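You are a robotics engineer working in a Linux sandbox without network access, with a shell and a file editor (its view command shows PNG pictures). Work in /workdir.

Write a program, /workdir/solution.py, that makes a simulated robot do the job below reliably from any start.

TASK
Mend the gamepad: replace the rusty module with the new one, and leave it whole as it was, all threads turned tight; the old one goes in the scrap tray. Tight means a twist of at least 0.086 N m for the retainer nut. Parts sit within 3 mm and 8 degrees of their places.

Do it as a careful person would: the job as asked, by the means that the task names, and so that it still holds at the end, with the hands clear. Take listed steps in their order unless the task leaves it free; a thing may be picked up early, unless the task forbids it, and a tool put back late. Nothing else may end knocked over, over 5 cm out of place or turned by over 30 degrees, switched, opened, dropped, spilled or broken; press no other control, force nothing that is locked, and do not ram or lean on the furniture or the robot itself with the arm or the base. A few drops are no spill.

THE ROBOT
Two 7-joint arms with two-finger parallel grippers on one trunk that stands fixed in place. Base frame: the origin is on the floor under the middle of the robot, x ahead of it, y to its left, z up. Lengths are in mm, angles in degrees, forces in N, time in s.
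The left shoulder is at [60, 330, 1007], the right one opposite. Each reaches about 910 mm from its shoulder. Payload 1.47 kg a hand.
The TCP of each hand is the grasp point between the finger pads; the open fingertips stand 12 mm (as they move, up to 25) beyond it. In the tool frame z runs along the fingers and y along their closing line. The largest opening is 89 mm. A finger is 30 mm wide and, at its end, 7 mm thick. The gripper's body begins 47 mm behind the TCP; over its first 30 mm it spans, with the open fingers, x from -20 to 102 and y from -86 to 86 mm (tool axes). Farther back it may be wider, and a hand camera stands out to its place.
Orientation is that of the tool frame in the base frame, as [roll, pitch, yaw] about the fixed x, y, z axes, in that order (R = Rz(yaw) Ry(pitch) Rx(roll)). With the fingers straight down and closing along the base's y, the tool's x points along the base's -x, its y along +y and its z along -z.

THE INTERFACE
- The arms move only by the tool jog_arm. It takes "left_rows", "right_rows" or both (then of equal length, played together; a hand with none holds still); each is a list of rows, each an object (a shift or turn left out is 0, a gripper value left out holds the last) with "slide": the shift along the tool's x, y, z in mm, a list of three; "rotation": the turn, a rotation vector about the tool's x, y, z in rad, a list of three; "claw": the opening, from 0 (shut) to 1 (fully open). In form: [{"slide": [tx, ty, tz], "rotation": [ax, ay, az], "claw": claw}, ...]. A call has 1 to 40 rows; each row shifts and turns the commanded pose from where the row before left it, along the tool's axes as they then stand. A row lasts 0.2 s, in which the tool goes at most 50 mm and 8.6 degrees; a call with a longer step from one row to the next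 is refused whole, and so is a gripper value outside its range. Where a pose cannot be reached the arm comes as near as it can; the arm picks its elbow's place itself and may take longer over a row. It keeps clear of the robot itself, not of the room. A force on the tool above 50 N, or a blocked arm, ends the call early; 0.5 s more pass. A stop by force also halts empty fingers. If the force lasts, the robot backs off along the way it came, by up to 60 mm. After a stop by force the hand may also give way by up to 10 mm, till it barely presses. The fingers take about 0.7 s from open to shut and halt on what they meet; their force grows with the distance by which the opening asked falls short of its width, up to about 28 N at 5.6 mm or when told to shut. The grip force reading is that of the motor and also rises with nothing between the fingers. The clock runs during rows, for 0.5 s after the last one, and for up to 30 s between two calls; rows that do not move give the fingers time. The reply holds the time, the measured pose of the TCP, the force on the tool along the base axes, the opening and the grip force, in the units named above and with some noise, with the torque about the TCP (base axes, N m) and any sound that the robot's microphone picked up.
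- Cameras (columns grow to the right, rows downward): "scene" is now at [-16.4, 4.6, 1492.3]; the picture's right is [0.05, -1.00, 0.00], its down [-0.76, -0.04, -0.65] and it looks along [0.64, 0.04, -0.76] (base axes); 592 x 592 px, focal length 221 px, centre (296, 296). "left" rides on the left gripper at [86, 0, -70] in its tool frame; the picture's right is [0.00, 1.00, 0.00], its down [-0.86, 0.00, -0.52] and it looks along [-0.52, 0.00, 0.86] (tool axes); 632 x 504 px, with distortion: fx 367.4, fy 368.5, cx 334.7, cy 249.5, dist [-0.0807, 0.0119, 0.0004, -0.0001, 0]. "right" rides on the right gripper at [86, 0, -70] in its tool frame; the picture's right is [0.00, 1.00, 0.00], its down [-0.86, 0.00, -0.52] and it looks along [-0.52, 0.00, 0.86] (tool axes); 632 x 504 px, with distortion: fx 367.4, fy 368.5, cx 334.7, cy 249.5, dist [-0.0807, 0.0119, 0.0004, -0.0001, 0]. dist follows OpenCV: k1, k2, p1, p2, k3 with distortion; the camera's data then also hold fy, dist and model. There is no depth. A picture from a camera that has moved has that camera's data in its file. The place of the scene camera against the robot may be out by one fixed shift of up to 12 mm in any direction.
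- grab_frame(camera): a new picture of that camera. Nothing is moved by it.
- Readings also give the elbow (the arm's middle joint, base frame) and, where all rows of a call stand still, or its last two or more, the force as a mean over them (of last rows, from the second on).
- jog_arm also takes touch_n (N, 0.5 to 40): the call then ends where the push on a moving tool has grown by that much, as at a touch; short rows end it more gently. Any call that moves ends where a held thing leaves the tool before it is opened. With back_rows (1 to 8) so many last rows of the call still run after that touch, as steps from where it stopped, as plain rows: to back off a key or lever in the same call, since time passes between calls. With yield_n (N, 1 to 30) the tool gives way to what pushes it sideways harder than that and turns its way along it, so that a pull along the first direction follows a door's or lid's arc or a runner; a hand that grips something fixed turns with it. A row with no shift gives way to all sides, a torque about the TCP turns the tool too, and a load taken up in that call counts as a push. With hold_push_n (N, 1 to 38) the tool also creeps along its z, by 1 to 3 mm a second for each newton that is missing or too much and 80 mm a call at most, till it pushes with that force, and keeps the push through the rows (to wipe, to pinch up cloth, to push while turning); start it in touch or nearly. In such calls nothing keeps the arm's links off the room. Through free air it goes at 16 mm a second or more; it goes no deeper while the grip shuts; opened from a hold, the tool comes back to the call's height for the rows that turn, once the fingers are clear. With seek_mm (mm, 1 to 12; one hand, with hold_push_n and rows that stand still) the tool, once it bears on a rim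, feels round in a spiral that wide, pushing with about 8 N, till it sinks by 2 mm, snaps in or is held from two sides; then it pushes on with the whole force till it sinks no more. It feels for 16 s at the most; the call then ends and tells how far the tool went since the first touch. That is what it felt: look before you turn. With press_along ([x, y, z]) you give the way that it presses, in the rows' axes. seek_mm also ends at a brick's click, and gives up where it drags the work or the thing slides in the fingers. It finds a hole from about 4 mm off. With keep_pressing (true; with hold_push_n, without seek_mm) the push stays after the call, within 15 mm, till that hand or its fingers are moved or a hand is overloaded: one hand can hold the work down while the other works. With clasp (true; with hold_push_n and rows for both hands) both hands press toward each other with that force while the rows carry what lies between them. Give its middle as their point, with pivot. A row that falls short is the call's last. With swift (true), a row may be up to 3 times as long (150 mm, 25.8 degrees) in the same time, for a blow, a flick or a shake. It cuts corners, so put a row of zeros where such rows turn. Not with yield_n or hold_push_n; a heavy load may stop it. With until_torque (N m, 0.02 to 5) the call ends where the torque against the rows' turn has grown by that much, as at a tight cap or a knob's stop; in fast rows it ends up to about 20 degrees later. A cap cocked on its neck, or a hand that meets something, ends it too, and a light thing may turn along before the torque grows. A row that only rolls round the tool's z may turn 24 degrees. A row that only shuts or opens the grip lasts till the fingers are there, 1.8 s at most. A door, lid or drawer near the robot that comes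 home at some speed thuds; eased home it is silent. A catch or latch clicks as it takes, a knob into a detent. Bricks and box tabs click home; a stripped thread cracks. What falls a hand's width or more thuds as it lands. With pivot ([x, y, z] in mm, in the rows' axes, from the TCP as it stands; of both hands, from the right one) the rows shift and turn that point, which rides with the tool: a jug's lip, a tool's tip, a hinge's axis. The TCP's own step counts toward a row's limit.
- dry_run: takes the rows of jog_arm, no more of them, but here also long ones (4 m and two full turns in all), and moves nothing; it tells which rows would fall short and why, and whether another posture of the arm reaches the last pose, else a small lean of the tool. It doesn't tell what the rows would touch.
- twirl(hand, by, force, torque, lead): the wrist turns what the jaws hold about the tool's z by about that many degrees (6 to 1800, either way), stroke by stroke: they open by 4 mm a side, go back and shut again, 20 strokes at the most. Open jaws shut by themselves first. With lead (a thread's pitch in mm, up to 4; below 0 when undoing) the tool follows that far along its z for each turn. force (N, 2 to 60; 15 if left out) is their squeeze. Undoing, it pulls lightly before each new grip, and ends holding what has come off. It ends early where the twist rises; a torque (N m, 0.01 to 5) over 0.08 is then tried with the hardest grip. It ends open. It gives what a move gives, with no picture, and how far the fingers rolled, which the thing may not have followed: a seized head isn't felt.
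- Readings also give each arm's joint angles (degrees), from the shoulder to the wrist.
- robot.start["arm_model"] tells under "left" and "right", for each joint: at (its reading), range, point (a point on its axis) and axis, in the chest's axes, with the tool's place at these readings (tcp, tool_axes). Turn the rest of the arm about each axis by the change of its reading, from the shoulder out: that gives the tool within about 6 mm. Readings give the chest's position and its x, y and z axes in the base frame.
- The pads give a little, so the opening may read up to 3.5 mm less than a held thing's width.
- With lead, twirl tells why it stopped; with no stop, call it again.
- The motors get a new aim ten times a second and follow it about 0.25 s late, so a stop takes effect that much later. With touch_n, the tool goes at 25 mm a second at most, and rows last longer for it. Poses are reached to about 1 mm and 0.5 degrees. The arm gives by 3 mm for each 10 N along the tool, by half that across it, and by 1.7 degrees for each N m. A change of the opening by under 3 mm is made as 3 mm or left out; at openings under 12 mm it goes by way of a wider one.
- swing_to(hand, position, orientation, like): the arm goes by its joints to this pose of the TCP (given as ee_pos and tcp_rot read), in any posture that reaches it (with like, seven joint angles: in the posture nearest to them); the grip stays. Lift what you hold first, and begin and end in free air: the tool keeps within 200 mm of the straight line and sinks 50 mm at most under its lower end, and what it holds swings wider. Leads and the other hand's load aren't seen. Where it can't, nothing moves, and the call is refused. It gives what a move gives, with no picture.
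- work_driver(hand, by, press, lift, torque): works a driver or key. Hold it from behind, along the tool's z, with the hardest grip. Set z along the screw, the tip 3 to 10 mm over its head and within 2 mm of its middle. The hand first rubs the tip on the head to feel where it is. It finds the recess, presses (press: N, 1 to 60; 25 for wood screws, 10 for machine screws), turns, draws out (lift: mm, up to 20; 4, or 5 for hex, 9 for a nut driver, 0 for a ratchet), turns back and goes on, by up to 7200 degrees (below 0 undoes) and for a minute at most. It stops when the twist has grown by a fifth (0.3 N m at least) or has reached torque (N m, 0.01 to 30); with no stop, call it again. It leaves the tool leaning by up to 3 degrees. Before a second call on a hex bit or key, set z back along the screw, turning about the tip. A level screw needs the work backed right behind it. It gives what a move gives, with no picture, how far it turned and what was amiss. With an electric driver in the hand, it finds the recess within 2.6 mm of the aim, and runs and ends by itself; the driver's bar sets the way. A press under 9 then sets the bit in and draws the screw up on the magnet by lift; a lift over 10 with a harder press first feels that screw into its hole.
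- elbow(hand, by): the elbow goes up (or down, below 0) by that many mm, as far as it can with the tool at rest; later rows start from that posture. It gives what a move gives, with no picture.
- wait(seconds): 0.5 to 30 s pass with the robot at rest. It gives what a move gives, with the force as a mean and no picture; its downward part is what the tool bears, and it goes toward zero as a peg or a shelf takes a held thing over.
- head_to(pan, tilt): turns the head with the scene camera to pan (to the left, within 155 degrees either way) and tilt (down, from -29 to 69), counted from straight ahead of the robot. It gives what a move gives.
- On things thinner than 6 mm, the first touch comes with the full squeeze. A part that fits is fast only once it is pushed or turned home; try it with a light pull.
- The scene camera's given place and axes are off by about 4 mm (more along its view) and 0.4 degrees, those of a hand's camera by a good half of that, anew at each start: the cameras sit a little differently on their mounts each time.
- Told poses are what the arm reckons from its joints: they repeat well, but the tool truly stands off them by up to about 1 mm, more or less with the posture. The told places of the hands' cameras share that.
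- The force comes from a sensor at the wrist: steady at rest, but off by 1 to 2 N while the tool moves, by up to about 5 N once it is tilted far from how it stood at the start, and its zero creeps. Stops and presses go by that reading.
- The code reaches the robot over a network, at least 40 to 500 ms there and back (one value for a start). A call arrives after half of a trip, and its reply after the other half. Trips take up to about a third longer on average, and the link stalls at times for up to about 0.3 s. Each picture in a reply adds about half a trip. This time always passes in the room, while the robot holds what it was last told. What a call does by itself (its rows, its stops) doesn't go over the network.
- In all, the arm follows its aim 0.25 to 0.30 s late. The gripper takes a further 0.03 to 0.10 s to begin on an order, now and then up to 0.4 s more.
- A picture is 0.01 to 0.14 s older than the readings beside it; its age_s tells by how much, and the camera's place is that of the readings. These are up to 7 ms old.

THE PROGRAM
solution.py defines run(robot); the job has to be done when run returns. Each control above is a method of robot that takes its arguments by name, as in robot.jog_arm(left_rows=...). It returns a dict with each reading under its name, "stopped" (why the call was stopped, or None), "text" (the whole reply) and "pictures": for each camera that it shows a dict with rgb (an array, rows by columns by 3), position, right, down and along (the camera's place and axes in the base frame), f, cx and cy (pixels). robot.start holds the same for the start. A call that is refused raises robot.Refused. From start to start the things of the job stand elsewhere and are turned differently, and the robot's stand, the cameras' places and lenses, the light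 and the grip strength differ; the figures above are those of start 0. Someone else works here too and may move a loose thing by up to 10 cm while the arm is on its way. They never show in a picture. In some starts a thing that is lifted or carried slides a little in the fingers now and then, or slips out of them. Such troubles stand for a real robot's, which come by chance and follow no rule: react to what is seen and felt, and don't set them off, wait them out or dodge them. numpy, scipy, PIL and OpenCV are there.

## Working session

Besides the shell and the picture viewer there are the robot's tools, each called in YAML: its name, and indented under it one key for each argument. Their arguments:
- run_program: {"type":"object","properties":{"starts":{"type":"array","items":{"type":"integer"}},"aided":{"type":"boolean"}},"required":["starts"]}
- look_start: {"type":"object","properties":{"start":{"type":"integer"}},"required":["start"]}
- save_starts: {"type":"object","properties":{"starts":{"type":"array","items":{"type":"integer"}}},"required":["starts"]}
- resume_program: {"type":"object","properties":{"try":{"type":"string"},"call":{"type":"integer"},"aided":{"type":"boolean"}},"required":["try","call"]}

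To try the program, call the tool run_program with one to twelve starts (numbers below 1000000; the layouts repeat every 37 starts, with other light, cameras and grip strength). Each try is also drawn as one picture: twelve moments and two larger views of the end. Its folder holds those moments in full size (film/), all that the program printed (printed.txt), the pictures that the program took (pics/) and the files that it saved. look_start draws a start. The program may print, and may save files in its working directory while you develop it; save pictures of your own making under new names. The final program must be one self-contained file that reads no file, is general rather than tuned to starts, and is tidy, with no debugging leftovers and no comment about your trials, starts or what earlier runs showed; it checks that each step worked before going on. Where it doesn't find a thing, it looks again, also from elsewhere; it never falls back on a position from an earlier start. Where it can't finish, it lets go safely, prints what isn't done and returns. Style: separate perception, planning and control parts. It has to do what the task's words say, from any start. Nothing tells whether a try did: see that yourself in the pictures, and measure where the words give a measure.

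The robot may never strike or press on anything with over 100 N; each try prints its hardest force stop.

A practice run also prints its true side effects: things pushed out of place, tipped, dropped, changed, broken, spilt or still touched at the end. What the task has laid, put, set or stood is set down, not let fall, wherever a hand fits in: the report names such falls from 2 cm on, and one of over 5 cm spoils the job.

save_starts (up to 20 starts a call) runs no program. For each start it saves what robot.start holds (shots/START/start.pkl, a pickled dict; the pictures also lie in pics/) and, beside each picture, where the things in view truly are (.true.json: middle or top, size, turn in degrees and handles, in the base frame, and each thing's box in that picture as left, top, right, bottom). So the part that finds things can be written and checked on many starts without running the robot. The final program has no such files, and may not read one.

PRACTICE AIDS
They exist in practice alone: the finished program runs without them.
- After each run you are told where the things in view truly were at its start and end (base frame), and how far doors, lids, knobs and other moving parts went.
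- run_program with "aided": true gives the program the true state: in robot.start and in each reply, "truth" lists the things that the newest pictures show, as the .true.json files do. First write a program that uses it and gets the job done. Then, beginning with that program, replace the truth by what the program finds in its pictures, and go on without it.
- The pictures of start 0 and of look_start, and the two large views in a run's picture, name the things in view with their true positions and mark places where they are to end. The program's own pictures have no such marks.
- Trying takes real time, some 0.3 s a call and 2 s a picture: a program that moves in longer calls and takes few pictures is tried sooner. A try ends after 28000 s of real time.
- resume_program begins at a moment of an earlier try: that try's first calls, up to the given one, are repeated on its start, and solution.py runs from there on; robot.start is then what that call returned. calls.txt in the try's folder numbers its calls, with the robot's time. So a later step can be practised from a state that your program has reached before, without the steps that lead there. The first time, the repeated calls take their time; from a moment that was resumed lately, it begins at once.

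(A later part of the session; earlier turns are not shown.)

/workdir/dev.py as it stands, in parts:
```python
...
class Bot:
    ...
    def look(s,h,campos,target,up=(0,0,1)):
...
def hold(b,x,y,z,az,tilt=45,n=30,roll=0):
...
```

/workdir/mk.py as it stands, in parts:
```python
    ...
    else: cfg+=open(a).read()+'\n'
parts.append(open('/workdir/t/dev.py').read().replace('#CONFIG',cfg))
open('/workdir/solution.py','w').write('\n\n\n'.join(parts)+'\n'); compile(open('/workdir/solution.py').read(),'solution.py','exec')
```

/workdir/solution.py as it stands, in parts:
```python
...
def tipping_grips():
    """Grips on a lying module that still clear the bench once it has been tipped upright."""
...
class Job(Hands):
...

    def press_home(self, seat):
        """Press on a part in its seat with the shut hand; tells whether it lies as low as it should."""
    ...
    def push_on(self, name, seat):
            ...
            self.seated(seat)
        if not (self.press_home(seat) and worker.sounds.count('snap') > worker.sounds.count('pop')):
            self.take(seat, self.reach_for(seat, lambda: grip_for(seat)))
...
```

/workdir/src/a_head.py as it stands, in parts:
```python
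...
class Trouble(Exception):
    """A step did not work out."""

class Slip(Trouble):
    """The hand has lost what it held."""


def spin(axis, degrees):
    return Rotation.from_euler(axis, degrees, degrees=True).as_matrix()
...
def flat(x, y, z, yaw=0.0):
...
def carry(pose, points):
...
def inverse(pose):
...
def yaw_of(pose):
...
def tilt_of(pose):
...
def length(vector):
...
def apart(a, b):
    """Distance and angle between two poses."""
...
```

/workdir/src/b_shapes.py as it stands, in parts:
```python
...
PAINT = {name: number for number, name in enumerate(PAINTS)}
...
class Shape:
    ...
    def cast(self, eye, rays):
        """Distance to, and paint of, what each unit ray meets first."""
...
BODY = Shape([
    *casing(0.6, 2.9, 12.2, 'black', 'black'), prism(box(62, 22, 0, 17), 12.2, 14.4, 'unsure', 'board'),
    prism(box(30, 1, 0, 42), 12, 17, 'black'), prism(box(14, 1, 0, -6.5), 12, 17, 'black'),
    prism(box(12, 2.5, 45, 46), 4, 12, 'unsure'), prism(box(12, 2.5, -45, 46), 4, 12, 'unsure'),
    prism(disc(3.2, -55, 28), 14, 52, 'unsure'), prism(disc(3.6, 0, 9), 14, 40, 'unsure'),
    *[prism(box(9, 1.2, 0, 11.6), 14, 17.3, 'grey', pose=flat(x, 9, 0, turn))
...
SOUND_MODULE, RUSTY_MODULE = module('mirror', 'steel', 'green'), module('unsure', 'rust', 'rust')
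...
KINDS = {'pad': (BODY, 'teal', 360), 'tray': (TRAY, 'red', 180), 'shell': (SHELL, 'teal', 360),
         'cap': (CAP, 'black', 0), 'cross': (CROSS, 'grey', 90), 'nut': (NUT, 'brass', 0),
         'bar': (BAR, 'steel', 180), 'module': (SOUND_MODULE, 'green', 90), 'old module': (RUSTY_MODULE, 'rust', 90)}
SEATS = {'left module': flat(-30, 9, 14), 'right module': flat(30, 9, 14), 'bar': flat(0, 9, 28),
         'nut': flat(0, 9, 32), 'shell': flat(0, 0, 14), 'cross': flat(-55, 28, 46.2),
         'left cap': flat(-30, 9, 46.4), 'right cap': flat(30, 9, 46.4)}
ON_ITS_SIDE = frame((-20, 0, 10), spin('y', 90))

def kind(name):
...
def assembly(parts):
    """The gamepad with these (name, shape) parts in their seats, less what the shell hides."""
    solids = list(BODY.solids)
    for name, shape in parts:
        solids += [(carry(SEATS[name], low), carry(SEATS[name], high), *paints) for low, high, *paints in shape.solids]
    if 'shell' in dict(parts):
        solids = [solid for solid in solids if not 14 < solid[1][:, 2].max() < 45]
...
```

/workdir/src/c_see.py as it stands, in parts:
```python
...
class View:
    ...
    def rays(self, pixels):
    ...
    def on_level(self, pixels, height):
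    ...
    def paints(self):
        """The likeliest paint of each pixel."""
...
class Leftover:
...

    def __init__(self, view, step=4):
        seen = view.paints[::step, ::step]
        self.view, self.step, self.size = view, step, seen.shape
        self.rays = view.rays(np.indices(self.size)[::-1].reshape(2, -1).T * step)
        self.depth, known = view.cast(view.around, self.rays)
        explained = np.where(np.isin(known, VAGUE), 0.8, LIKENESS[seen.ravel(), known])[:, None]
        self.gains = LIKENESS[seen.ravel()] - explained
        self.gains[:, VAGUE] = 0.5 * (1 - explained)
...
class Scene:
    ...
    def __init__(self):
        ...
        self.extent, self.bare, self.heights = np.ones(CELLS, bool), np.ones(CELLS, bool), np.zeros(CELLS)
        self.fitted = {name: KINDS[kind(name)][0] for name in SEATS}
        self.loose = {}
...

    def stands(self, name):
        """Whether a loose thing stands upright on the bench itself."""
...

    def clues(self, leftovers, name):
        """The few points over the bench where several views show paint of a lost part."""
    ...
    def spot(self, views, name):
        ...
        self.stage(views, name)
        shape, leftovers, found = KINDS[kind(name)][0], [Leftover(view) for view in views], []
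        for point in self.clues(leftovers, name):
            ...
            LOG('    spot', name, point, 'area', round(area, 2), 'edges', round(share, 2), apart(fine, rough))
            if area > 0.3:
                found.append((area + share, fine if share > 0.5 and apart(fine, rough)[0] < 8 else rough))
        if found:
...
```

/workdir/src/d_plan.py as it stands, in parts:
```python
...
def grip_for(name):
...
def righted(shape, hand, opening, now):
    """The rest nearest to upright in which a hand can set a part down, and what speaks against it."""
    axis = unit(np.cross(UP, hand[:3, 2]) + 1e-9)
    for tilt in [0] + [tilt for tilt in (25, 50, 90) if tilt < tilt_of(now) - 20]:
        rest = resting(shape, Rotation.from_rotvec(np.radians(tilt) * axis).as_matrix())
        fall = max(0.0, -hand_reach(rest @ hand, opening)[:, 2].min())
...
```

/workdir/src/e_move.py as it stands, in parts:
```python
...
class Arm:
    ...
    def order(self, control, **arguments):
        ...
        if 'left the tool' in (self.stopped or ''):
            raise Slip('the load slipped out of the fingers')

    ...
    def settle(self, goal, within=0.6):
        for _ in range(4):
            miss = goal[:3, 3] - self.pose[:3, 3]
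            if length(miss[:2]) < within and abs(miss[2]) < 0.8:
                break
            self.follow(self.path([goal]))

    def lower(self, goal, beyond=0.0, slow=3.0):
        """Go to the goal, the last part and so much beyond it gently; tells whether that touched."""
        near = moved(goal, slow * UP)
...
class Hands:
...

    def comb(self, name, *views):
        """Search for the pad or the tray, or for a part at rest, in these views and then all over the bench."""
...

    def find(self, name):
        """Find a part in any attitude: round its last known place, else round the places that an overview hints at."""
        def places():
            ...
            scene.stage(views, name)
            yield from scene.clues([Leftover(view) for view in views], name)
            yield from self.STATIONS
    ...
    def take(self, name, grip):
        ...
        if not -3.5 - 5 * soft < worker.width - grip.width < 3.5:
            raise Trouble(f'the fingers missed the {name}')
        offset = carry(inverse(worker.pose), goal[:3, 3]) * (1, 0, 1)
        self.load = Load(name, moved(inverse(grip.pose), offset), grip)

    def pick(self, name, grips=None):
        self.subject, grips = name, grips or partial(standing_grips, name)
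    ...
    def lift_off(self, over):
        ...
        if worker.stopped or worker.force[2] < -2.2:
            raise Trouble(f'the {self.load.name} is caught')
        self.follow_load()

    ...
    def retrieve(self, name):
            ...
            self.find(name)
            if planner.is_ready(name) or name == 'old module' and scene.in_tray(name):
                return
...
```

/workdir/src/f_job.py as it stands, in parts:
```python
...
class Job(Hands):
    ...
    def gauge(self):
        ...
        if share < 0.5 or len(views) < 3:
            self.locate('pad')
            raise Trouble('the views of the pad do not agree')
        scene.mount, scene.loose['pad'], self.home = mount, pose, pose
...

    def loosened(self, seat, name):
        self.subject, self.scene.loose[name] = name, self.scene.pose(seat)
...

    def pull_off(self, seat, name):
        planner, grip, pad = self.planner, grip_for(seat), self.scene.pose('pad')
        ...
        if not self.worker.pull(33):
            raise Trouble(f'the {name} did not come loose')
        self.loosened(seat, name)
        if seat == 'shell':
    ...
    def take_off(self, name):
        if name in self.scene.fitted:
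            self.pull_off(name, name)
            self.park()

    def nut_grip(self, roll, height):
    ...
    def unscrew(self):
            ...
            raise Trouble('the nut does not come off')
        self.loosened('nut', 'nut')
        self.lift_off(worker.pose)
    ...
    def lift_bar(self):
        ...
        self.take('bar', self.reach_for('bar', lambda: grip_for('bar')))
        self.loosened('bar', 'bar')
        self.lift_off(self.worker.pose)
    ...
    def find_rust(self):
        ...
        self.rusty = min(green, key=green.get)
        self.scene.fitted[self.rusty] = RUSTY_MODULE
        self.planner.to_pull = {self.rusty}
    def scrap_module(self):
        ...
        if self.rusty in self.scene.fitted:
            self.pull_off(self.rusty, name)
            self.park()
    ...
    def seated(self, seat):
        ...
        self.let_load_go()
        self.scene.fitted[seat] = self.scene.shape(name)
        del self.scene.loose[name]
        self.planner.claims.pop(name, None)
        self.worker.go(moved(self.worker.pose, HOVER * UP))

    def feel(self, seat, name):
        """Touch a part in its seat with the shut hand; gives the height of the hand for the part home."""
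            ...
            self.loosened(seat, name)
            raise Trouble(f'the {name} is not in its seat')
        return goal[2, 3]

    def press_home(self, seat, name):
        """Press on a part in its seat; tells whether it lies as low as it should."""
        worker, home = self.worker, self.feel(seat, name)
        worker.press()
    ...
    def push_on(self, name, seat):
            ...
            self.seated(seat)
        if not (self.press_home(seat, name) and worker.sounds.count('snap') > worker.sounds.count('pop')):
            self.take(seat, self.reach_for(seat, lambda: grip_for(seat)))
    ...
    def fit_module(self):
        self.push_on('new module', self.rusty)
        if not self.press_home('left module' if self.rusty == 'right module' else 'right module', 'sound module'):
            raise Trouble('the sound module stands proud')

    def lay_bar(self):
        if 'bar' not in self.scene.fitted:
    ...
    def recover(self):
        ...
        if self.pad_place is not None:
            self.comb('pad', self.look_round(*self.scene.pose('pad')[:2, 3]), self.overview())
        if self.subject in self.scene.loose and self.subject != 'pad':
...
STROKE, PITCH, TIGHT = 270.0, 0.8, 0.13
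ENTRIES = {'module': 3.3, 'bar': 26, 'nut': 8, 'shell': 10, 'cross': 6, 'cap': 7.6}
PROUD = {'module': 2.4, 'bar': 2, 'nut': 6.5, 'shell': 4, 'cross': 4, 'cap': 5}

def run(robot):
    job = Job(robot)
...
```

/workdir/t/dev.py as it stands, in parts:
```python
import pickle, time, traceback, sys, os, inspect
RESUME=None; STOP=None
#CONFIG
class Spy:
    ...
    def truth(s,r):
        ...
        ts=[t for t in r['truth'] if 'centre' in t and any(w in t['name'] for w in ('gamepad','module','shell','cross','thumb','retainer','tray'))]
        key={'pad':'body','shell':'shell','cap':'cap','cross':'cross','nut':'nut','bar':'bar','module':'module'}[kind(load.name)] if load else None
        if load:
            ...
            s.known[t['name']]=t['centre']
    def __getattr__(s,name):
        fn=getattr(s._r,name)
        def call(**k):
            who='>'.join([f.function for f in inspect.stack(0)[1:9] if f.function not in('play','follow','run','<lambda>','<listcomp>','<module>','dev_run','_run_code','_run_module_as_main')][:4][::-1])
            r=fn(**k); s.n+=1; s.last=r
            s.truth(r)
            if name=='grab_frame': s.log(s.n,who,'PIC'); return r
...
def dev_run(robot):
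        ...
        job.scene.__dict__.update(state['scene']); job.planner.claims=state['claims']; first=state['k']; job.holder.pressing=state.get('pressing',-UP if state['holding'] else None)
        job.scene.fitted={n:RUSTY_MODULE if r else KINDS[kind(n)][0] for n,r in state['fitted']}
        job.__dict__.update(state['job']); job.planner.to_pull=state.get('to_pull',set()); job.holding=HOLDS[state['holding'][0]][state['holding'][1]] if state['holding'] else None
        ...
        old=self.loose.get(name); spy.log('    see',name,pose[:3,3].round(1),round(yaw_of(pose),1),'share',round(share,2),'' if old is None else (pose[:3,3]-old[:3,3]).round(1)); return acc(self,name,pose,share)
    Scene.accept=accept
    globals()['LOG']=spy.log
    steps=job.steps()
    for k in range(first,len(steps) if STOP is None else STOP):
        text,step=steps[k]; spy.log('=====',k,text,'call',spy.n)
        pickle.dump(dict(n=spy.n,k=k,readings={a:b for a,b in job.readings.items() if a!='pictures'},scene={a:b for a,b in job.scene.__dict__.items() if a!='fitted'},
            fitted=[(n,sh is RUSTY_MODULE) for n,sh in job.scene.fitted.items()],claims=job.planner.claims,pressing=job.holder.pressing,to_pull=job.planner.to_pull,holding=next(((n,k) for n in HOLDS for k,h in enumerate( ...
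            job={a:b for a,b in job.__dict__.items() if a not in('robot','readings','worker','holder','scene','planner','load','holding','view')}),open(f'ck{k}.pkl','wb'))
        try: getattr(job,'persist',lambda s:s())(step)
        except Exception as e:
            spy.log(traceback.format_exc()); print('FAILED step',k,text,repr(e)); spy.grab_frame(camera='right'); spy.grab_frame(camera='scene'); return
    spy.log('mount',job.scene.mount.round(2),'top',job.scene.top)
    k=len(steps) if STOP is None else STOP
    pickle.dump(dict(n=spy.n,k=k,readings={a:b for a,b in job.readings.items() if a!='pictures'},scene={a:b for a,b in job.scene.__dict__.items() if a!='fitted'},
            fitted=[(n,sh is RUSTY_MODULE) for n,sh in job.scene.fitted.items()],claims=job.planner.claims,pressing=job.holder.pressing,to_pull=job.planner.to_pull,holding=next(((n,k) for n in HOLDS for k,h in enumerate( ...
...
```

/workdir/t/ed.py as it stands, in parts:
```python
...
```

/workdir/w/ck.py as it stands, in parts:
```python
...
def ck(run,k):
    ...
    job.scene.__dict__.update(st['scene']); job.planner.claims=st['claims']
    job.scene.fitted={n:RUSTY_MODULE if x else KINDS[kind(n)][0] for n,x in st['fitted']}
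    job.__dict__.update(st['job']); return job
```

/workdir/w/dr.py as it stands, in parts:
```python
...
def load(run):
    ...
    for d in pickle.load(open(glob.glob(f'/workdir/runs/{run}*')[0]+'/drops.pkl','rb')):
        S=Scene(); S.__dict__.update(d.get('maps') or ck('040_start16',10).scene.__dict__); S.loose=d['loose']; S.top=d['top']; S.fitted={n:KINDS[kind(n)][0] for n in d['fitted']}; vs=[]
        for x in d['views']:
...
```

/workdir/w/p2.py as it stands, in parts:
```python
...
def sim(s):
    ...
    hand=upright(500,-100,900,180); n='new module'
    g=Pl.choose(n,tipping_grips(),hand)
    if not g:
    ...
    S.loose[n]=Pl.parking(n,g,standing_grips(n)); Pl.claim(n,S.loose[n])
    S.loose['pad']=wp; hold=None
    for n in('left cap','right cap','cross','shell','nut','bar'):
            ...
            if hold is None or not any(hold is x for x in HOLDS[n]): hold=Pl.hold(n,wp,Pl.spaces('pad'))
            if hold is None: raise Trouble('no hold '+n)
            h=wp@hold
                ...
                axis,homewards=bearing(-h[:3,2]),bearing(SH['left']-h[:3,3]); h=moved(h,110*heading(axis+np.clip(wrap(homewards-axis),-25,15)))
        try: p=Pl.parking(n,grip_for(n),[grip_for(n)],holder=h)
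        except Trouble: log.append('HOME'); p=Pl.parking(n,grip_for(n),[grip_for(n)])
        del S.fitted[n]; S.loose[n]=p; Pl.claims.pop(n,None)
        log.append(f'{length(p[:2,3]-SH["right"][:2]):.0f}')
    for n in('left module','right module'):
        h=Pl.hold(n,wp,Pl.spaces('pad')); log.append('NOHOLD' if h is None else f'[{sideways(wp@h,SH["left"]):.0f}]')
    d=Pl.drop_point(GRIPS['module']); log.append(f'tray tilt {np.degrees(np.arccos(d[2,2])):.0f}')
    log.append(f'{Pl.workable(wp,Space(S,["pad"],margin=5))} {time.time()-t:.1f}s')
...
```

```bash
cd /workdir && PYTHONPATH=t python3 - <<'EOF'
from ed import *
A='src/a_head.py'
sub(A,'''class Slip(Trouble):
    """The hand has lost what it held."""


''','')
sub(E,"raise Slip(","raise Trouble(")
sub(B,'''    """The gamepad with these (name, shape) parts in their seats, less what the shell hides."""
    solids = list(BODY.solids)
    for name, shape in parts:
        solids += [(carry(SEATS[name], low), carry(SEATS[name], high), *paints) for low, high, *paints in shape.solids]
''','''    """The gamepad with these (seat, name) parts in it, less what the shell hides."""
    solids = list(BODY.solids)
    for seat, name in parts:
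        solids += [(carry(SEATS[seat], low), carry(SEATS[seat], high), *paints)
                   for low, high, *paints in KINDS[kind(name)][0].solids]
''')
sub(B,"ON_ITS_SIDE = ","""# How far above its seat a part has to be before it can go in, and how proud it may stand once it has found the way.
ENTRIES = {'module': 3.3, 'bar': 26, 'nut': 8, 'shell': 10, 'cross': 6, 'cap': 7.6}
PROUD = {'module': 2.4, 'bar': 2, 'nut': 6.5, 'shell': 4, 'cross': 4, 'cap': 5}
ON_ITS_SIDE = """)
between(F,"ENTRIES = {","def run(","\n\n")
sub(C,"self.fitted = {name: KINDS[kind(name)][0] for name in SEATS}","self.fitted = {seat: seat for seat in SEATS}")
sub(C,"    def stands(self, name):",'''    def loosen(self, seat):
        """Note that the part of this seat is no longer fast in it; gives its name."""
        pose, name = self.pose(seat), self.fitted.pop(seat)
        self.loose[name] = pose
        return name

    def fit(self, name, seat):
        self.fitted[seat] = name
        del self.loose[name]

    def seat_under(self, name):
        """The empty seat that a loose part is sitting in, or None."""
        part = inverse(self.pose('pad')) @ self.pose(name)
        return next((seat for seat, pose in SEATS.items() if seat not in self.fitted and name.endswith(kind(seat))
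                     and apart(part, pose)[0] < PROUD[kind(seat)] + 1.5 and tilt_of(part) < 20), None)

    def stands(self, name):''')
sub(C,"    def clues(self, leftovers",'''    def recognise(self, view, name):
        return name in self.loose and self.track(view, name) or self.search([view], name)

    def clues(self, leftovers''')
between(E,"    def comb(self","    def find(",'''    def comb(self, name):
        """Search for a thing that rests on the bench: round its last known place, from high up, and all over."""
        first = chain(self.look_round(*self.scene.pose(name)[:2, 3]), self.overview()) if name in self.scene.loose else ()
        views = chain(first, *(self.look_round(*place) for place in self.STATIONS))
        if not any(self.scene.recognise(view, name) for view in views):
            raise Trouble(f'the {name} is nowhere in sight')

    def locate(self, name):
        """Find a thing at or near its known place; tells whether the hand could stay put for that."""
        if self.scene.recognise(self.look(), name):
            return True
        if name not in ('pad', 'tray'):
            raise Trouble(f'the {name} is not where it was')
        self.let_pad_go()
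        self.comb(name)
        return False

''')
sub(F,"self.comb('pad', self.look_round(*self.scene.pose('pad')[:2, 3]), self.overview())","self.comb('pad')")
sub(F,"            self.locate('pad')\n            raise Trouble('the views","            self.comb('pad')\n            raise Trouble('the views")
sub(E,"""            raise Trouble(f'the fingers missed the {name}')
""","""            if name in self.scene.fitted:
                self.loosened(name)
            raise Trouble(f'the fingers missed the {name}')
""")
sub(E,"    def pick(self",'''    def loosened(self, seat):
        self.subject = self.scene.loosen(seat)
        self.load = self.load and self.load._replace(name=self.subject)

    def pick(self''')
sub(E,"""            raise Trouble(f'the {self.load.name} is caught')
""","""            worker.lower(over)
            self.let_load_go()
            raise Trouble(f'the {self.subject} is caught')
""")
sub(E,"""            if planner.is_ready(name) or name""","""            if scene.seat_under(name):
                return scene.fit(name, scene.seat_under(name))
            if planner.is_ready(name) or name""")
between(F,"    def loosened(self, seat, name):","    def pull_off","")
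sub(F,"def pull_off(self, seat, name):","def pull_off(self, seat):")
sub(F,"""            raise Trouble(f'the {name} did not come loose')
        self.loosened(seat, name)""","""            raise Trouble(f'the {seat} did not come loose')
        self.loosened(seat)""")
sub(F,"self.pull_off(name, name)","self.pull_off(name)")
sub(F,"self.pull_off(self.rusty, name)","self.pull_off(self.rusty)")
sub(F,"self.loosened('nut', 'nut')","self.loosened('nut')",0)
sub(F,"self.loosened('bar', 'bar')","self.loosened('bar')")
sub(F,"self.loosened(seat, name)","self.loosened(seat)",0)
sub(F,"self.scene.fitted[self.rusty] = RUSTY_MODULE","self.scene.fitted[self.rusty] = 'old module'")
sub(F,"""        self.scene.fitted[seat] = self.scene.shape(name)
        del self.scene.loose[name]
""","""        self.scene.fit(name, seat)
""")
sub(F,"def feel(self, seat, name):","def feel(self, seat):")
sub(F,"f'the {name} is not in its seat'","f'the {seat} is not in its seat'")
sub(F,"def press_home(self, seat, name):","def press_home(self, seat):")
sub(F,"self.feel(seat, name)","self.feel(seat)")
sub(F,"self.press_home(seat, name)","self.press_home(seat)")
between(F,"        if not self.press_home('left module'","    def lay_bar","""        other = 'left module' if self.rusty == 'right module' else 'right module'
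        self.push_on(other, other)

""")
s=open('t/dev.py').read()
s=s.replace("fitted=[(n,sh is RUSTY_MODULE) for n,sh in job.scene.fitted.items()]","fitted=dict(job.scene.fitted)")
s=s.replace("job.scene.fitted={n:RUSTY_MODULE if r else KINDS[kind(n)][0] for n,r in state['fitted']}","job.scene.fitted=state['fitted'] if isinstance(state['fitted'],dict) else {n:'old module' if r else n for n,r in state['fitted']}")
s=s.replace("'module':'module'}[kind(load.name)]","'module':'module','old module':'module'}[kind(load.name)]")
s=s.replace("""            r=fn(**k); s.n+=1; s.last=r
""","""            hit=s.inject(name,k,who)
            r=fn(**k); s.n+=1; s.last=r
            if hit: r['stopped']='test: it has left the tool'
""")
s=s.replace("""    def __getattr__(s,name):""","""    step=0; counts={}
    def inject(s,name,k,who):
        load=s.job and s.job.load
        if not (name=='jog_arm' and load and 'right_rows' in k and 'travel' in who): return False
        key=(s.step,load.name); s.counts[key]=s.counts.get(key,0)+1
        if s.counts[key]>1 or key not in DROPS: return False
        rng=np.random.default_rng(int(abs(s.job.worker.pose[0,3])*10)+SEED); rows=k['right_rows']; n=int(rng.integers(len(rows)))
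        rows=[dict(r) for r in rows[:n+2]]; rows[n]['claw']=min(1,(s.job.worker.width+14)/89)
        k['right_rows']=rows+[{}]; s.log('   INJECT',key,n,'of',len(rows)); return True
    def __getattr__(s,name):""")
s=s.replace("RESUME=None; STOP=None","RESUME=None; STOP=None; DROPS=(); SEED=0")
s=s.replace("text,step=steps[k]; ","text,step=steps[k]; spy.step=k; ")
s=s.replace("""    Scene.accept=accept
""","""    Scene.accept=accept
    fnd=Hands.find
    def find(self,name):
        fnd(self,name); p=self.scene.pose(name); m=carry(p,self.scene.shape(name).middle); ts=[t for t in getattr(spy,'last',{}).get('truth',[]) if 'centre' in t and name.split()[-1] in t['name']]
        t=min(ts,key=lambda t:length(t['centre']-m)) if ts else None
        spy.log('    FOUND',name,m.round(1),'tilt',round(tilt_of(p)),*(('err',(m-t['centre']).round(1),'true tilt',t['tilt']) if t else ()))
    Hands.find=find
    cho=Planner.choose
    def choose(self,name,grips,hand):
        g=cho(self,name,grips,hand)
        if g.cost not in(0,50): spy.log('    GRIP',name,'lean',round(180-tilt_of(self.scene.pose(name)@g.pose)),'w',round(g.width),'rest',round(tilt_of(g.rest)),'cost',round(g.cost))
        return g
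    Planner.choose=choose
""")
open('t/dev.py','w').write(s)
s=open('w/ck.py').read()
s=s.replace("job.scene.fitted={n:RUSTY_MODULE if x else KINDS[kind(n)][0] for n,x in st['fitted']}","job.scene.fitted=st['fitted'] if isinstance(st['fitted'],dict) else {n:'old module' if x else n for n,x in st['fitted']}")
open('w/ck.py','w').write(s)
s=open('w/dr.py').read().replace("S.fitted={n:KINDS[kind(n)][0] for n in d['fitted']}","S.fitted={n:n for n in d['fitted']}"); open('w/dr.py','w').write(s)
s=open('w/p2.py').read()
i=s.index("    g=Pl.choose(n,tipping_grips(),hand)"); j=s.index("    S.loose['pad']=wp; hold=None")
s=s[:i]+"""    for _ in range(4):
        log.append(f'v{len(list(Pl.viewpoints(carry(S.pose(n),(0,0,20))*(1,1,0)+(0,0,S.top+18))))}')
        if Pl.is_ready(n): break
        g=Pl.choose(n,Pl.rescue_grips(n),hand); log.append(f'w{g.width:.0f}l{180-tilt_of(S.pose(n)@g.pose):.0f}>{tilt_of(g.rest):.0f}')
        p=Pl.parking(n,g); S.loose[n]=flat(*p[:2,3],S.top,yaw_of(p)) if tilt_of(p)<60 else p
    else: log.append('LOOP')
    Pl.claim(n,S.loose[n])
"""+s[j:]
s=s.replace("Pl.parking(n,grip_for(n),[grip_for(n)],holder=h)","Pl.parking(n,grip_for(n),h)").replace("Pl.parking(n,grip_for(n),[grip_for(n)])","Pl.parking(n,grip_for(n))")
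s=s.replace("Pl.claims.pop(n,None)\n","Pl.claims.pop(n,None)\n        if not Pl.is_ready(n): log.append('UNREADY')\n")
s=s.replace("    d=Pl.drop_point","""        
    h=Pl.hold('left module',wp,Pl.spaces('pad')); S.fitted['left module']='old module'; S.loosen('left module'); Pl.to_pull=set(); Pl.claim_work(wp)
    try: Pl.parking('old module',GRIPS['module'],wp@h)
    except Trouble: log.append('OLDHOME')
    d=Pl.drop_point""")
open('w/p2.py','w').write(s)
EOF
cat w/p1.py | head -30; cd w; python3 dr2.py 045; (python3 p2.py $(seq 0 18) > /tmp/p2a.txt 2>&1 &  python3 p2.py $(seq 19 36) > /tmp/p2b.txt 2>&1; wait); cat /tmp/p2a.txt /tmp/p2b.txt
```

```text
from m3 import *
import pickle
MAPS=pickle.load(open('/workdir/w/maps.pkl','rb'))
LEAF={0:(727,197),3:(763,233),4:(763,162),11:(727,197),14:(692,162),15:(692,162),23:(727,56),36:(727,56)}
def synth(s):
    T=truth(f'start{s}'); S=Scene()
    if s in MAPS: m=MAPS[s]
    elif s==16: m=MAPS[34]
    elif s==27: m=MAPS[26]
    elif 'leaflet' not in T: m=MAPS[21]
    else:
        l=np.array(T['leaflet'][0][:2]); k=min(LEAF,key=lambda k:abs((l-LEAF[k]).sum())+.3*length(l-LEAF[k])); d=np.round((l-LEAF[k])/CELL).astype(int)
        m=[np.roll(a,tuple(d),(0,1)) for a in MAPS[k]]
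    S.extent,S.bare,S.heights=m
    c,y=T['gamepad body']; S.loose['pad']=flat(*c[:2],740,y)
    c,y=T['scrap tray']; S.loose['tray']=flat(*c[:2],740,y)
    c,y=T['module']; S.loose['new module']=flat(*c[:2],740,y+MY)@frame((-13,0,0))@ON_ITS_SIDE
    return S
MY=0
SH={'left':np.array([60,330,1007.]),'right':np.array([60,-330,1007.])}
if __name__=='__main__':
  for r in sorted(glob.glob('/workdir/runs/022_start*'))[:4]:
    S=scene_of(r); print(r,bearing(S.loose['new module'][:3,2]),truth(r)['module'])
    spot bar [ 660.  -128.   747.5] area 0.76 edges 0.99 (0.7902914161927532, np.float64(5.849757831564046))
    spot bar [444.    0.  777.5] area 0.86 edges 0.31 (10.957605565472251, np.float64(28.467923606978975))
    spot bar [680.   -8.  787.5] area 0.88 edges 0.21 (71.15188066101952, np.float64(58.40347890191557))
bar True err [-1.2 -0.6 -1.7] tilt 10 170 yaw 140 -40.0 10 s
    spot nut [ 576.  -120.   762.5] area 0.69 edges 0.69 (1.143439711218993, np.float64(57.33248807004234))
    spot nut [ 596.  -144.   742.5] area 0.52 edges 0.0 (0.0, np.float64(0.0))
    spot nut [ 412.  -132.   782.5] area 0.16 edges 0.24 (19.12867410672718, np.float64(8.173326716841952))
nut True err [-0.1 -1.   0.2] tilt 12 0 yaw 107 -52.0 6 s
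0 edge 68 work [628. -76.] -99 d28 v5 w20l35>25 v5 [35 up60] 582 614 660 [-33 up60] 696 585 550 [-60] [-33] tray tilt 0 False 3.3s
1 edge 31 work [580. -20.] -86 d64 v5 w20l20>50 v5 [47 up60] 602 626 672 [-32 up60] 711 572 534 [-25] [-32] tray tilt 0 False 6.7s
2 edge 59 work [ 620. -220.] -112 d34 v5 w20l0>50 v5 [28 up60] 619 668 642 [-35 up60] 674 540 514 [-43] [-35] tray tilt 0 False 3.3s
3 edge 46 work [500.  84.] -89 d80 v5 w20l55>0 v5 [48 up60] 575 622 622 [-36 up60] 704 591 543 [-68] [-36] tray tilt 8 False 4.0s
4 edge 51 work [ 676. -164.] -78 d24 FIRST v5 w20l0>50 v5 [64 up60] 672 625 HOME 522 [-23 up60] 749 516 574 [34] [-23] tray tilt 0 False 47.5s
5 edge 62 work [ 572. -100.] -103 d78 v5 w20l35>0 v5 [37 up60] 555 665 601 [-32 up60] 665 617 523 [-41] [-32] tray tilt 0 False 3.9s
6 edge 34 work [ 660. -100.] -85 d48 v5 w20l20>50 v5 [47 up60] 667 627 638 [-25 up60] 747 593 573 [-18] [-25] tray tilt 0 False 32.4s
7 edge 51 work [ 660. -156.] -74 d6 v5 w20l35>25 v5 [70 up60] 664 625 688 [-31 up60] 735 512 556 [41] [-31] tray tilt 0 False 39.4s
8 edge 62 work [ 604. -132.] -104 d44 v5 w20l0>25 v5 [35 up60] 600 640 680 [-32 up60] 684 485 539 [-40] [-32] tray tilt 0 False 4.0s
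9 edge 62 work [ 620. -148.] -102 d20 v5 w20l20>50 v5 [37 up60] 571 600 648 [-29 up60] 689 503 536 [-37] [-29] tray tilt 0 False 3.8s
10 edge 62 work [ 580. -108.] -100 d50 v5 w20l20>50 v5 [41 up60] 579 676 625 [-27 up60] 665 535 514 [-35] [-27] tray tilt 0 False 3.8s
11 edge 57 work [548. -12.] -96 d72 v5 w40l55>50 v5 [42 up60] 572 596 640 [-32 up60] 666 542 535 [-18] [-32] tray tilt 0 False 3.7s
12 edge 74 work [620. -60.] -97 d38 v5 w20l35>0 v5 [38 up60] 585 629 677 [-30 up60] 706 543 547 [-59] [-30] tray tilt 0 False 3.1s
13 edge 40 work [ 652. -140.] -106 d67 v5 w40l35>50 v5 [28 up60] 621 658 680 [-37 up60] 734 536 570 [-25] [-37] tray tilt 0 False 3.5s
14 edge 62 work [ 604. -132.] -104 d56 v5 w20l20>25 v5 [35 up60] 600 640 680 [-31 up60] 677 518 526 [-19] [-31] tray tilt 0 False 4.0s
15 edge 62 work [492.  28.] -86 d23 v5 w20l35>0 v5 [60 up60] 525 605 487 [-35 up60] 663 563 519 [-72] [-35] tray tilt 0 False 3.8s
16 edge 72 work [ 596. -164.] -63 d66 v5 w20l20>50 v5 [81 up60] 613 660 642 [48 up60] 712 540 493 [62] [48] tray tilt 0 False 29.5s
17 edge 59 work [524.  12.] -95 d101 v5 w20l35>0 v5 [45 up60] 556 578 681 [-32 up60] 654 543 526 [-18] [-32] tray tilt 0 False 3.7s
18 edge 74 work [628. -68.] -98 d17 v5 w20l20>50 v5 [37 up60] 584 614 660 [-31 up60] 696 585 550 [-18] [-31] tray tilt 0 False 3.2s
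19 edge 48 work [572.  12.] -93 d10 v5 w40l20>50 v5 [41 up60] 583 602 647 [-32 up60] 704 593 551 [-18] [-32] tray tilt 8 False 4.1s
20 edge 37 work [620. -52.] -95 d108 v5 w20l35>25 v5 [40 up60] 607 646 679 [-29 up60] 728 601 566 [-75] [-29] tray tilt 0 False 4.3s
21 edge 23 work [572.  44.] -84 d100 v5 w20l35>0 v5 [52 up60] 650 670 681 [-22 up60] 740 570 587 [-32] [-22] tray tilt 24 False 19.5s
22 edge 57 work [ 652. -116.] -97 d52 v5 w20l0>25 v5 [39 up60] 607 634 681 [-26 up60] 720 577 573 [-54] [-26] tray tilt 0 False 3.1s
23 edge 62 work [ 668. -268.] -109 d43 FIRST v5 w20l20>25 v5 [32 up60] 611 646 683 [-30 up60] 728 551 542 [-37] [-30] tray tilt 0 False 2.7s
24 edge 26 work [548.  68.] -81 d143 v5 w40l35>50 v5 [56 up60] 600 681 677 [-20 up60] 726 593 673 [-30] [-20] tray tilt 16 False 15.6s
25 edge 59 work [ 604. -212.] -111 d32 FIRST v5 w20l0>25 v5 [31 up60] 601 665 650 [-33 up60] 667 504 501 [-21] [-33] tray tilt 0 False 2.9s
26 edge 72 work [516.  -4.] -69 d178 FIRST v5 w20l35>25 v5 [74 up60] 589 678 680 [35 up60] 741 577 629 [35] [35] tray tilt 0 False 18.3s
27 edge 32 work [452. -44.] -78 d235 v5 w20l55>0 v5 [73 up60] 526 626 605 [33 up60] 712 446 565 [49] [33] tray tilt 0 False 3.1s
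28 edge 68 work [612. -60.] -102 d79 v5 w20l0>25 v5 [31 up60] 562 586 630 [-38 up60] 685 552 544 [-26] [-38] tray tilt 0 False 3.4s
29 edge 76 work [620. -60.] -95 d60 v5 w20l0>25 v5 [40 up60] 576 599 653 [-28 up60] 691 543 547 [-37] [-28] tray tilt 0 False 3.4s
30 edge 62 work [ 652. -180.] -105 d10 v5 w20l20>25 v5 [33 up60] 593 624 673 [-31 up60] 709 515 543 [-18] [-31] tray tilt 0 False 3.7s
31 edge 71 work [ 644. -156.] -105 d13 v5 w20l20>50 v5 [32 up60] 579 608 656 [-32 up60] 696 582 543 [-40] [-32] tray tilt 0 False 3.9s
32 edge 45 work [636. -60.] -89 d74 v5 w40l35>50 v5 [47 up60] 620 659 677 [-19 up60] 731 572 581 [-28] [-19] tray tilt 0 False 19.1s
33 edge 57 work [ 652. -116.] -101 d18 v5 w20l20>50 v5 [34 up60] 599 627 673 [-31 up60] 720 513 573 [-59] [-31] tray tilt 0 False 3.0s
34 edge 52 work [ 564. -180.] -74 d46 v5 w20l35>0 v5 [78 up60] 587 644 682 [37 up60] 642 540 462 [50] [37] tray tilt 0 False 12.6s
35 edge 34 work [612. -52.] -88 d142 v5 w20l35>90 v5 w20l35>0 v5 [50 up60] 615 646 679 [-32 up60] 723 681 555 [-26] [-32] tray tilt 8 False 10.5s
36 edge 65 work [ 668. -268.] -110 d36 v5 w40l20>50 v5 [30 up60] 611 655 678 [-32 up60] 720 505 552 [-39] [-32] tray tilt 0 False 3.6s
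```

```bash
cd /workdir && PYTHONPATH=t python3 - <<'EOF'
from ed import *
sub(D,"""    for tilt in [0] + [tilt for tilt in (25, 50, 90) if tilt < tilt_of(now) - 20]:
""","""    safe = np.degrees(np.arctan2(*np.ptp(shape.corners, axis=0)[1:])) - 8
    for tilt in [0] + [tilt for tilt in (25, 50, 90) if not safe < tilt < 90 and tilt < tilt_of(now) - 20]:
""")
sub(D,'''    """The rest nearest to upright in which a hand can set a part down, and what speaks against it."""''',
'''    """The rest in which a hand can set a part down, and what speaks against it.

    That is upright, else tilted so little that it sinks onto its foot, else on its side, else as it lies now."""''')
sub(C,'''    def __init__(self, view, step=4):
        seen = view.paints[::step, ::step]
        self.view, self.step, self.size = view, step, seen.shape
        self.rays = view.rays(np.indices(self.size)[::-1].reshape(2, -1).T * step)
        self.depth, known = view.cast(view.around, self.rays)
        explained = np.where(np.isin(known, VAGUE), 0.8, LIKENESS[seen.ravel(), known])[:, None]
''','''    def __init__(self, view, scene, step=4):
        seen = view.paints[::step, ::step]
        self.view, self.step, self.size = view, step, seen.shape
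        pixels = np.indices(self.size)[::-1].reshape(2, -1).T * step
        self.rays = view.rays(pixels)
        self.depth, known = view.cast(view.around, self.rays)
        known[np.isinf(self.depth) & ~scene.bare[cells(view.on_level(pixels, scene.top))]] = PAINT['unsure']
        explained = np.where(np.isin(known, VAGUE), 0.8, LIKENESS[seen.ravel(), known])[:, None]
''')
sub(C,"[Leftover(view) for view in views], []","[Leftover(view, self) for view in views], []")
sub(E,"[Leftover(view) for view in views]","[Leftover(view, scene) for view in views]")
sub(C,"            if area > 0.3:\n","            if area > 0.25 and area + share > 0.8:\n")
EOF
cd w; python3 dr2.py 045; (python3 p2.py $(seq 0 18) > /tmp/p2a.txt 2>&1 &  python3 p2.py $(seq 19 36) > /tmp/p2b.txt 2>&1; wait); cat /tmp/p2a.txt /tmp/p2b.txt | sed 's/edge.* d[0-9]* //; s/\[.*tilt//' | paste - - - ; cd ..; python3 mk.py 4
```

```text
    spot bar [ 660.  -128.   747.5] area 0.76 edges 0.99 (0.7902914161927532, np.float64(5.849757831564046))
bar True err [-1.2 -0.6 -1.7] tilt 10 170 yaw 140 -40.0 5 s
    spot nut [ 576.  -120.   762.5] area 0.69 edges 0.69 (1.143439711218993, np.float64(57.33248807004234))
    spot nut [ 596.  -144.   742.5] area 0.52 edges 0.0 (0.0, np.float64(0.0))
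    spot nut [ 412.  -132.   782.5] area 0.16 edges 0.24 (19.12867410672718, np.float64(8.173326716841952))
nut True err [-0.1 -1.   0.2] tilt 12 0 yaw 107 -52.0 7 s
0 v5 w20l35>90 v5 w20l35>0 v5  0 False 4.6s	1 v5 w20l20>90 v5 w20l35>0 v5  0 False 7.3s	2 v5 w20l0>90 v5 w20l35>0 v5  0 False 4.2s
3 v5 w20l55>0 v5  8 False 4.1s	4 FIRST v5 w20l35>0 v5  0 False 49.7s	5 v5 w20l35>0 v5  0 False 3.7s
6 v5 w20l20>90 v5 w20l35>0 v5  0 False 32.1s	7 v5 w20l55>0 v5  0 False 41.8s	8 v5 w20l0>90 v5 w20l35>0 v5  0 False 5.3s
9 v5 w20l20>90 v5 w20l35>0 v5  0 False 4.9s	10 v5 w20l0>90 v5 w20l55>0 v5  0 False 5.0s	11 v5 w40l55>90 v5 w20l35>0 v5  0 False 4.7s
12 v5 w20l35>0 v5  0 False 3.1s	13 v5 w40l35>90 v5 w20l35>0 v5  0 False 4.4s	14 v5 w20l35>0 v5  0 False 4.0s
15 v5 w20l35>0 v5  0 False 3.7s	16 v5 w20l20>90 v5 w20l35>0 v5  0 False 34.4s	17 v5 w20l35>0 v5  0 False 3.5s
18 v5 w20l35>90 v5 w20l35>0 v5  0 False 3.4s	19 v5 w40l20>90 v5 w20l35>0 v5  8 False 5.3s	20 v5 w20l35>90 v5 w20l35>0 v5  0 False 5.0s
21 v5 w20l35>0 v5  24 False 20.9s	22 v5 w20l0>90 v5 w20l35>0 v5  0 False 4.0s	23 FIRST v5 w20l0>90 v5 w20l35>0 v5  0 False 3.6s
24 v5 w40l35>90 v5 w20l35>0 v5  16 False 21.9s	25 FIRST v5 w40l0>90 v5 w20l35>0 v5  0 False 3.6s	26 FIRST v5 w20l55>0 v5  0 False 22.5s
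27 v5 w20l55>0 v5  0 False 3.2s	28 v5 w20l0>90 v5 w20l35>0 v5  0 False 4.1s	29 v5 w20l0>90 v5 w20l35>0 v5  0 False 3.8s
30 v5 w20l35>0 v5  0 False 3.7s	31 v5 w20l20>90 v5 w20l35>0 v5  0 False 5.0s	32 v5 w20l35>90 v5 w20l35>0 v5  0 False 15.5s
33 v5 w20l20>90 v5 w20l35>0 v5  0 False 4.0s	34 v5 w20l35>0 v5  0 False 13.7s	35 v5 w20l35>90 v5 w20l35>0 v5  8 False 11.3s
36 v5 w40l20>90 v5 w20l35>0 v5  0 False 4.7s		
```

run_program:
  starts: [17,26,24,11,13,19]
  aided: true

```text
start 17: the program ran to its end; ended at 263 s after 143 calls; force stops 0; side effects: none; picture: runs/046_start17/film.png
truly, at the start (base frame, mm): gamepad body middle [625.0, 5.0, 766.0], turned -16.0 degrees; module middle [744.0, -139.0, 750.0], turned 174.0 degrees; top shell middle [625.0, 5.0, 770.0], turned -16.0 degrees; direction cross middle [580.0, 48.0, 791.0], turned -16.0 degrees; thumb cap middle [599.0, 22.0, 795.0], turned -16.0 degrees; thumb cap middle [657.0, 6.0, 795.0], turned -16.0 degrees; scrap tray top [523.0, 172.0, 744.0], turned -37.0 degrees; scrap tray middle [523.0, 172.0, 751.0], turned -37.0 degrees; leaflet middle [727.0, 197.0, 873.0], turned -45.0 degrees
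truly, at the end (base frame, mm): gamepad body middle [548.0, -21.0, 766.0], turned -90.0 degrees; module middle [420.0, 68.0, 760.0], turned 102.0 degrees; top shell middle [548.0, -21.0, 770.0], turned -90.0 degrees; direction cross middle [575.0, 35.0, 791.0], turned -90.0 degrees; thumb cap middle [557.0, 9.0, 795.0], turned -90.0 degrees; thumb cap middle [557.0, -51.0, 795.0], turned -90.0 degrees; scrap tray top [523.0, 172.0, 744.0], turned -37.0 degrees; scrap tray middle [523.0, 172.0, 751.0], turned -37.0 degrees; leaflet middle [727.0, 197.0, 873.0], turned -45.0 degrees
Mishap: the load slipped out of the fingers.
done to step 4

start 26: the program ran to its end; ended at 266 s after 125 calls; force stops 0; side effects: none; picture: runs/046_start26/film.png
truly, at the start (base frame, mm): gamepad body middle [693.0, 12.0, 766.0], turned 7.0 degrees; module middle [554.0, 15.0, 750.0], turned -136.0 degrees; top shell middle [693.0, 12.0, 770.0], turned 7.0 degrees; direction cross middle [634.0, 33.0, 791.0], turned 7.0 degrees; thumb cap middle [662.0, 17.0, 795.0], turned 7.0 degrees; thumb cap middle [721.0, 24.0, 795.0], turned 7.0 degrees; scrap tray top [432.0, -22.0, 744.0], turned -9.0 degrees; leaflet middle [575.0, 254.0, 873.0], turned 0.0 degrees; scrap tray middle [432.0, -22.0, 751.0], turned -9.0 degrees; pulley sheave middle [545.0, 435.0, 749.0], turned 180.0 degrees; flanged bearing middle [583.0, 520.0, 748.0], turned 180.0 degrees; flanged bearing middle [645.0, 520.0, 748.0], turned 180.0 degrees
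truly, at the end (base frame, mm): gamepad body middle [516.0, -3.0, 766.0], turned -69.0 degrees; module middle [564.0, -107.0, 760.0], turned -70.0 degrees; top shell middle [516.0, -3.0, 770.0], turned -69.0 degrees; direction cross middle [523.0, 59.0, 791.0], turned -69.0 degrees; thumb cap middle [514.0, 29.0, 795.0], turned -69.0 degrees; thumb cap middle [535.0, -27.0, 795.0], turned -69.0 degrees; scrap tray top [432.0, -22.0, 744.0], turned -9.0 degrees; scrap tray middle [432.0, -22.0, 751.0], turned -9.0 degrees; leaflet middle [575.0, 254.0, 873.0], turned 0.0 degrees; pulley sheave middle [545.0, 435.0, 749.0], turned 180.0 degrees; flanged bearing middle [583.0, 520.0, 748.0], turned 180.0 degrees; flanged bearing middle [645.0, 520.0, 748.0], turned 180.0 degrees; knurled nut middle [570.0, 595.0, 747.0], turned -180.0 degrees; knurled nut middle [640.0, 595.0, 747.0], turned -180.0 degrees; pulley wall plate middle [820.0, 455.0, 776.0], turned 180.0 degrees
done to step 4

start 24: the program ran to its end; ended at 615 s after 296 calls; force stops 0; side effects: none; picture: runs/046_start24/film.png
truly, at the start (base frame, mm): gamepad body middle [689.0, 47.0, 766.0], turned -103.0 degrees; module middle [804.0, -62.0, 750.0], turned -74.0 degrees; top shell middle [689.0, 47.0, 770.0], turned -103.0 degrees; direction cross middle [728.0, 94.0, 791.0], turned -103.0 degrees; thumb cap middle [704.0, 74.0, 795.0], turned -103.0 degrees; thumb cap middle [691.0, 16.0, 795.0], turned -103.0 degrees; scrap tray top [556.0, 237.0, 744.0], turned -41.0 degrees; scrap tray middle [556.0, 237.0, 751.0], turned -41.0 degrees
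truly, at the end (base frame, mm): gamepad body middle [548.0, 68.0, 766.0], turned -81.0 degrees; module middle [898.0, -41.0, 750.0], turned -71.0 degrees; top shell middle [548.0, 68.0, 770.0], turned -81.0 degrees; direction cross middle [568.0, 127.0, 791.0], turned -81.0 degrees; thumb cap middle [553.0, 99.0, 795.0], turned -81.0 degrees; thumb cap middle [562.0, 40.0, 795.0], turned -81.0 degrees; scrap tray top [556.0, 237.0, 744.0], turned -41.0 degrees; leaflet middle [1108.0, -38.0, 873.0], turned 135.0 degrees; leaflet middle [798.0, 268.0, 873.0], turned -45.0 degrees; scrap tray middle [556.0, 237.0, 751.0], turned -41.0 degrees
Mishap: the fingers missed the new module.
Mishap: no grip suits the new module.
Mishap: no grip suits the new module.
Mishap: the new module is nowhere in sight.
Mishap: no grip suits the new module.
Mishap: no grip suits the new module.
FAILED step 3 stand the new module up Trouble('it went wrong again and again')

start 11: the program ran to its end; ended at 261 s after 130 calls; force stops 0; side effects: none; picture: runs/046_start11/film.png
truly, at the start (base frame, mm): gamepad body middle [599.0, -63.0, 766.0], turned -87.0 degrees; module middle [877.0, -203.0, 750.0], turned 70.0 degrees; top shell middle [599.0, -63.0, 770.0], turned -87.0 degrees; direction cross middle [623.0, -6.0, 791.0], turned -87.0 degrees; thumb cap middle [606.0, -32.0, 795.0], turned -87.0 degrees; thumb cap middle [610.0, -92.0, 795.0], turned -87.0 degrees; scrap tray top [538.0, 158.0, 744.0], turned -56.0 degrees; scrap tray middle [538.0, 158.0, 751.0], turned -56.0 degrees; leaflet middle [727.0, 197.0, 873.0], turned -45.0 degrees
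truly, at the end (base frame, mm): gamepad body middle [549.0, -12.0, 766.0], turned -96.0 degrees; module middle [549.0, -125.0, 760.0], turned -89.0 degrees; top shell middle [549.0, -12.0, 770.0], turned -96.0 degrees; direction cross middle [582.0, 40.0, 791.0], turned -96.0 degrees; thumb cap middle [561.0, 17.0, 795.0], turned -96.0 degrees; thumb cap middle [555.0, -43.0, 795.0], turned -96.0 degrees; scrap tray top [538.0, 158.0, 744.0], turned -56.0 degrees; scrap tray middle [538.0, 158.0, 751.0], turned -56.0 degrees; leaflet middle [727.0, 197.0, 873.0], turned -45.0 degrees
done to step 4

start 13: the program ran to its end; ended at 1076 s after 468 calls; force stops 0; side effects: none; picture: runs/046_start13/film.png
truly, at the start (base frame, mm): gamepad body middle [684.0, -199.0, 766.0], turned -64.0 degrees; module middle [793.0, -87.0, 750.0], turned -32.0 degrees; top shell middle [684.0, -199.0, 770.0], turned -64.0 degrees; direction cross middle [685.0, -138.0, 791.0], turned -64.0 degrees; thumb cap middle [679.0, -168.0, 795.0], turned -64.0 degrees; thumb cap middle [705.0, -223.0, 795.0], turned -64.0 degrees; scrap tray top [558.0, 63.0, 744.0], turned 37.0 degrees; scrap tray middle [558.0, 63.0, 751.0], turned 37.0 degrees; leaflet middle [727.0, 197.0, 873.0], turned -45.0 degrees
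truly, at the end (base frame, mm): gamepad body middle [653.0, -133.0, 766.0], turned -107.0 degrees; module middle [793.0, -87.0, 750.0], turned -32.0 degrees; top shell middle [653.0, -133.0, 770.0], turned -107.0 degrees; direction cross middle [696.0, -89.0, 791.0], turned -107.0 degrees; thumb cap middle [671.0, -107.0, 795.0], turned -107.0 degrees; thumb cap middle [653.0, -165.0, 795.0], turned -107.0 degrees; scrap tray top [558.0, 63.0, 744.0], turned 37.0 degrees; leaflet middle [727.0, 197.0, 873.0], turned -45.0 degrees; leaflet middle [1037.0, -108.0, 873.0], turned 135.0 degrees; scrap tray middle [558.0, 63.0, 751.0], turned 37.0 degrees
Mishap: the new module is nowhere in sight.
Mishap: no grip suits the new module.
Mishap: no grip suits the new module.
Mishap: the new module is nowhere in sight.
Mishap: the new module is nowhere in sight.
Mishap: the new module is nowhere in sight.
FAILED step 3 stand the new module up Trouble('it went wrong again and again')

start 19: the program ran to its end; ended at 213 s after 107 calls; force stops 0; side effects: none; picture: runs/046_start19/film.png
truly, at the start (base frame, mm): gamepad body middle [578.0, 20.0, 766.0], turned -41.0 degrees; module middle [670.0, 76.0, 750.0], turned -43.0 degrees; top shell middle [578.0, 20.0, 770.0], turned -41.0 degrees; direction cross middle [555.0, 77.0, 791.0], turned -41.0 degrees; thumb cap middle [562.0, 46.0, 795.0], turned -41.0 degrees; thumb cap middle [607.0, 7.0, 795.0], turned -41.0 degrees; scrap tray top [588.0, 174.0, 744.0], turned -42.0 degrees; scrap tray middle [588.0, 174.0, 751.0], turned -42.0 degrees; leaflet middle [763.0, 233.0, 873.0], turned -45.0 degrees
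truly, at the end (base frame, mm): gamepad body middle [572.0, 20.0, 766.0], turned -93.0 degrees; module middle [580.0, -92.0, 760.0], turned -61.0 degrees; top shell middle [572.0, 20.0, 770.0], turned -93.0 degrees; direction cross middle [604.0, 73.0, 791.0], turned -93.0 degrees; thumb cap middle [583.0, 49.0, 795.0], turned -93.0 degrees; thumb cap middle [579.0, -11.0, 795.0], turned -93.0 degrees; scrap tray top [588.0, 174.0, 744.0], turned -42.0 degrees; scrap tray middle [588.0, 174.0, 751.0], turned -42.0 degrees; leaflet middle [763.0, 233.0, 873.0], turned -45.0 degrees
done to step 4
```

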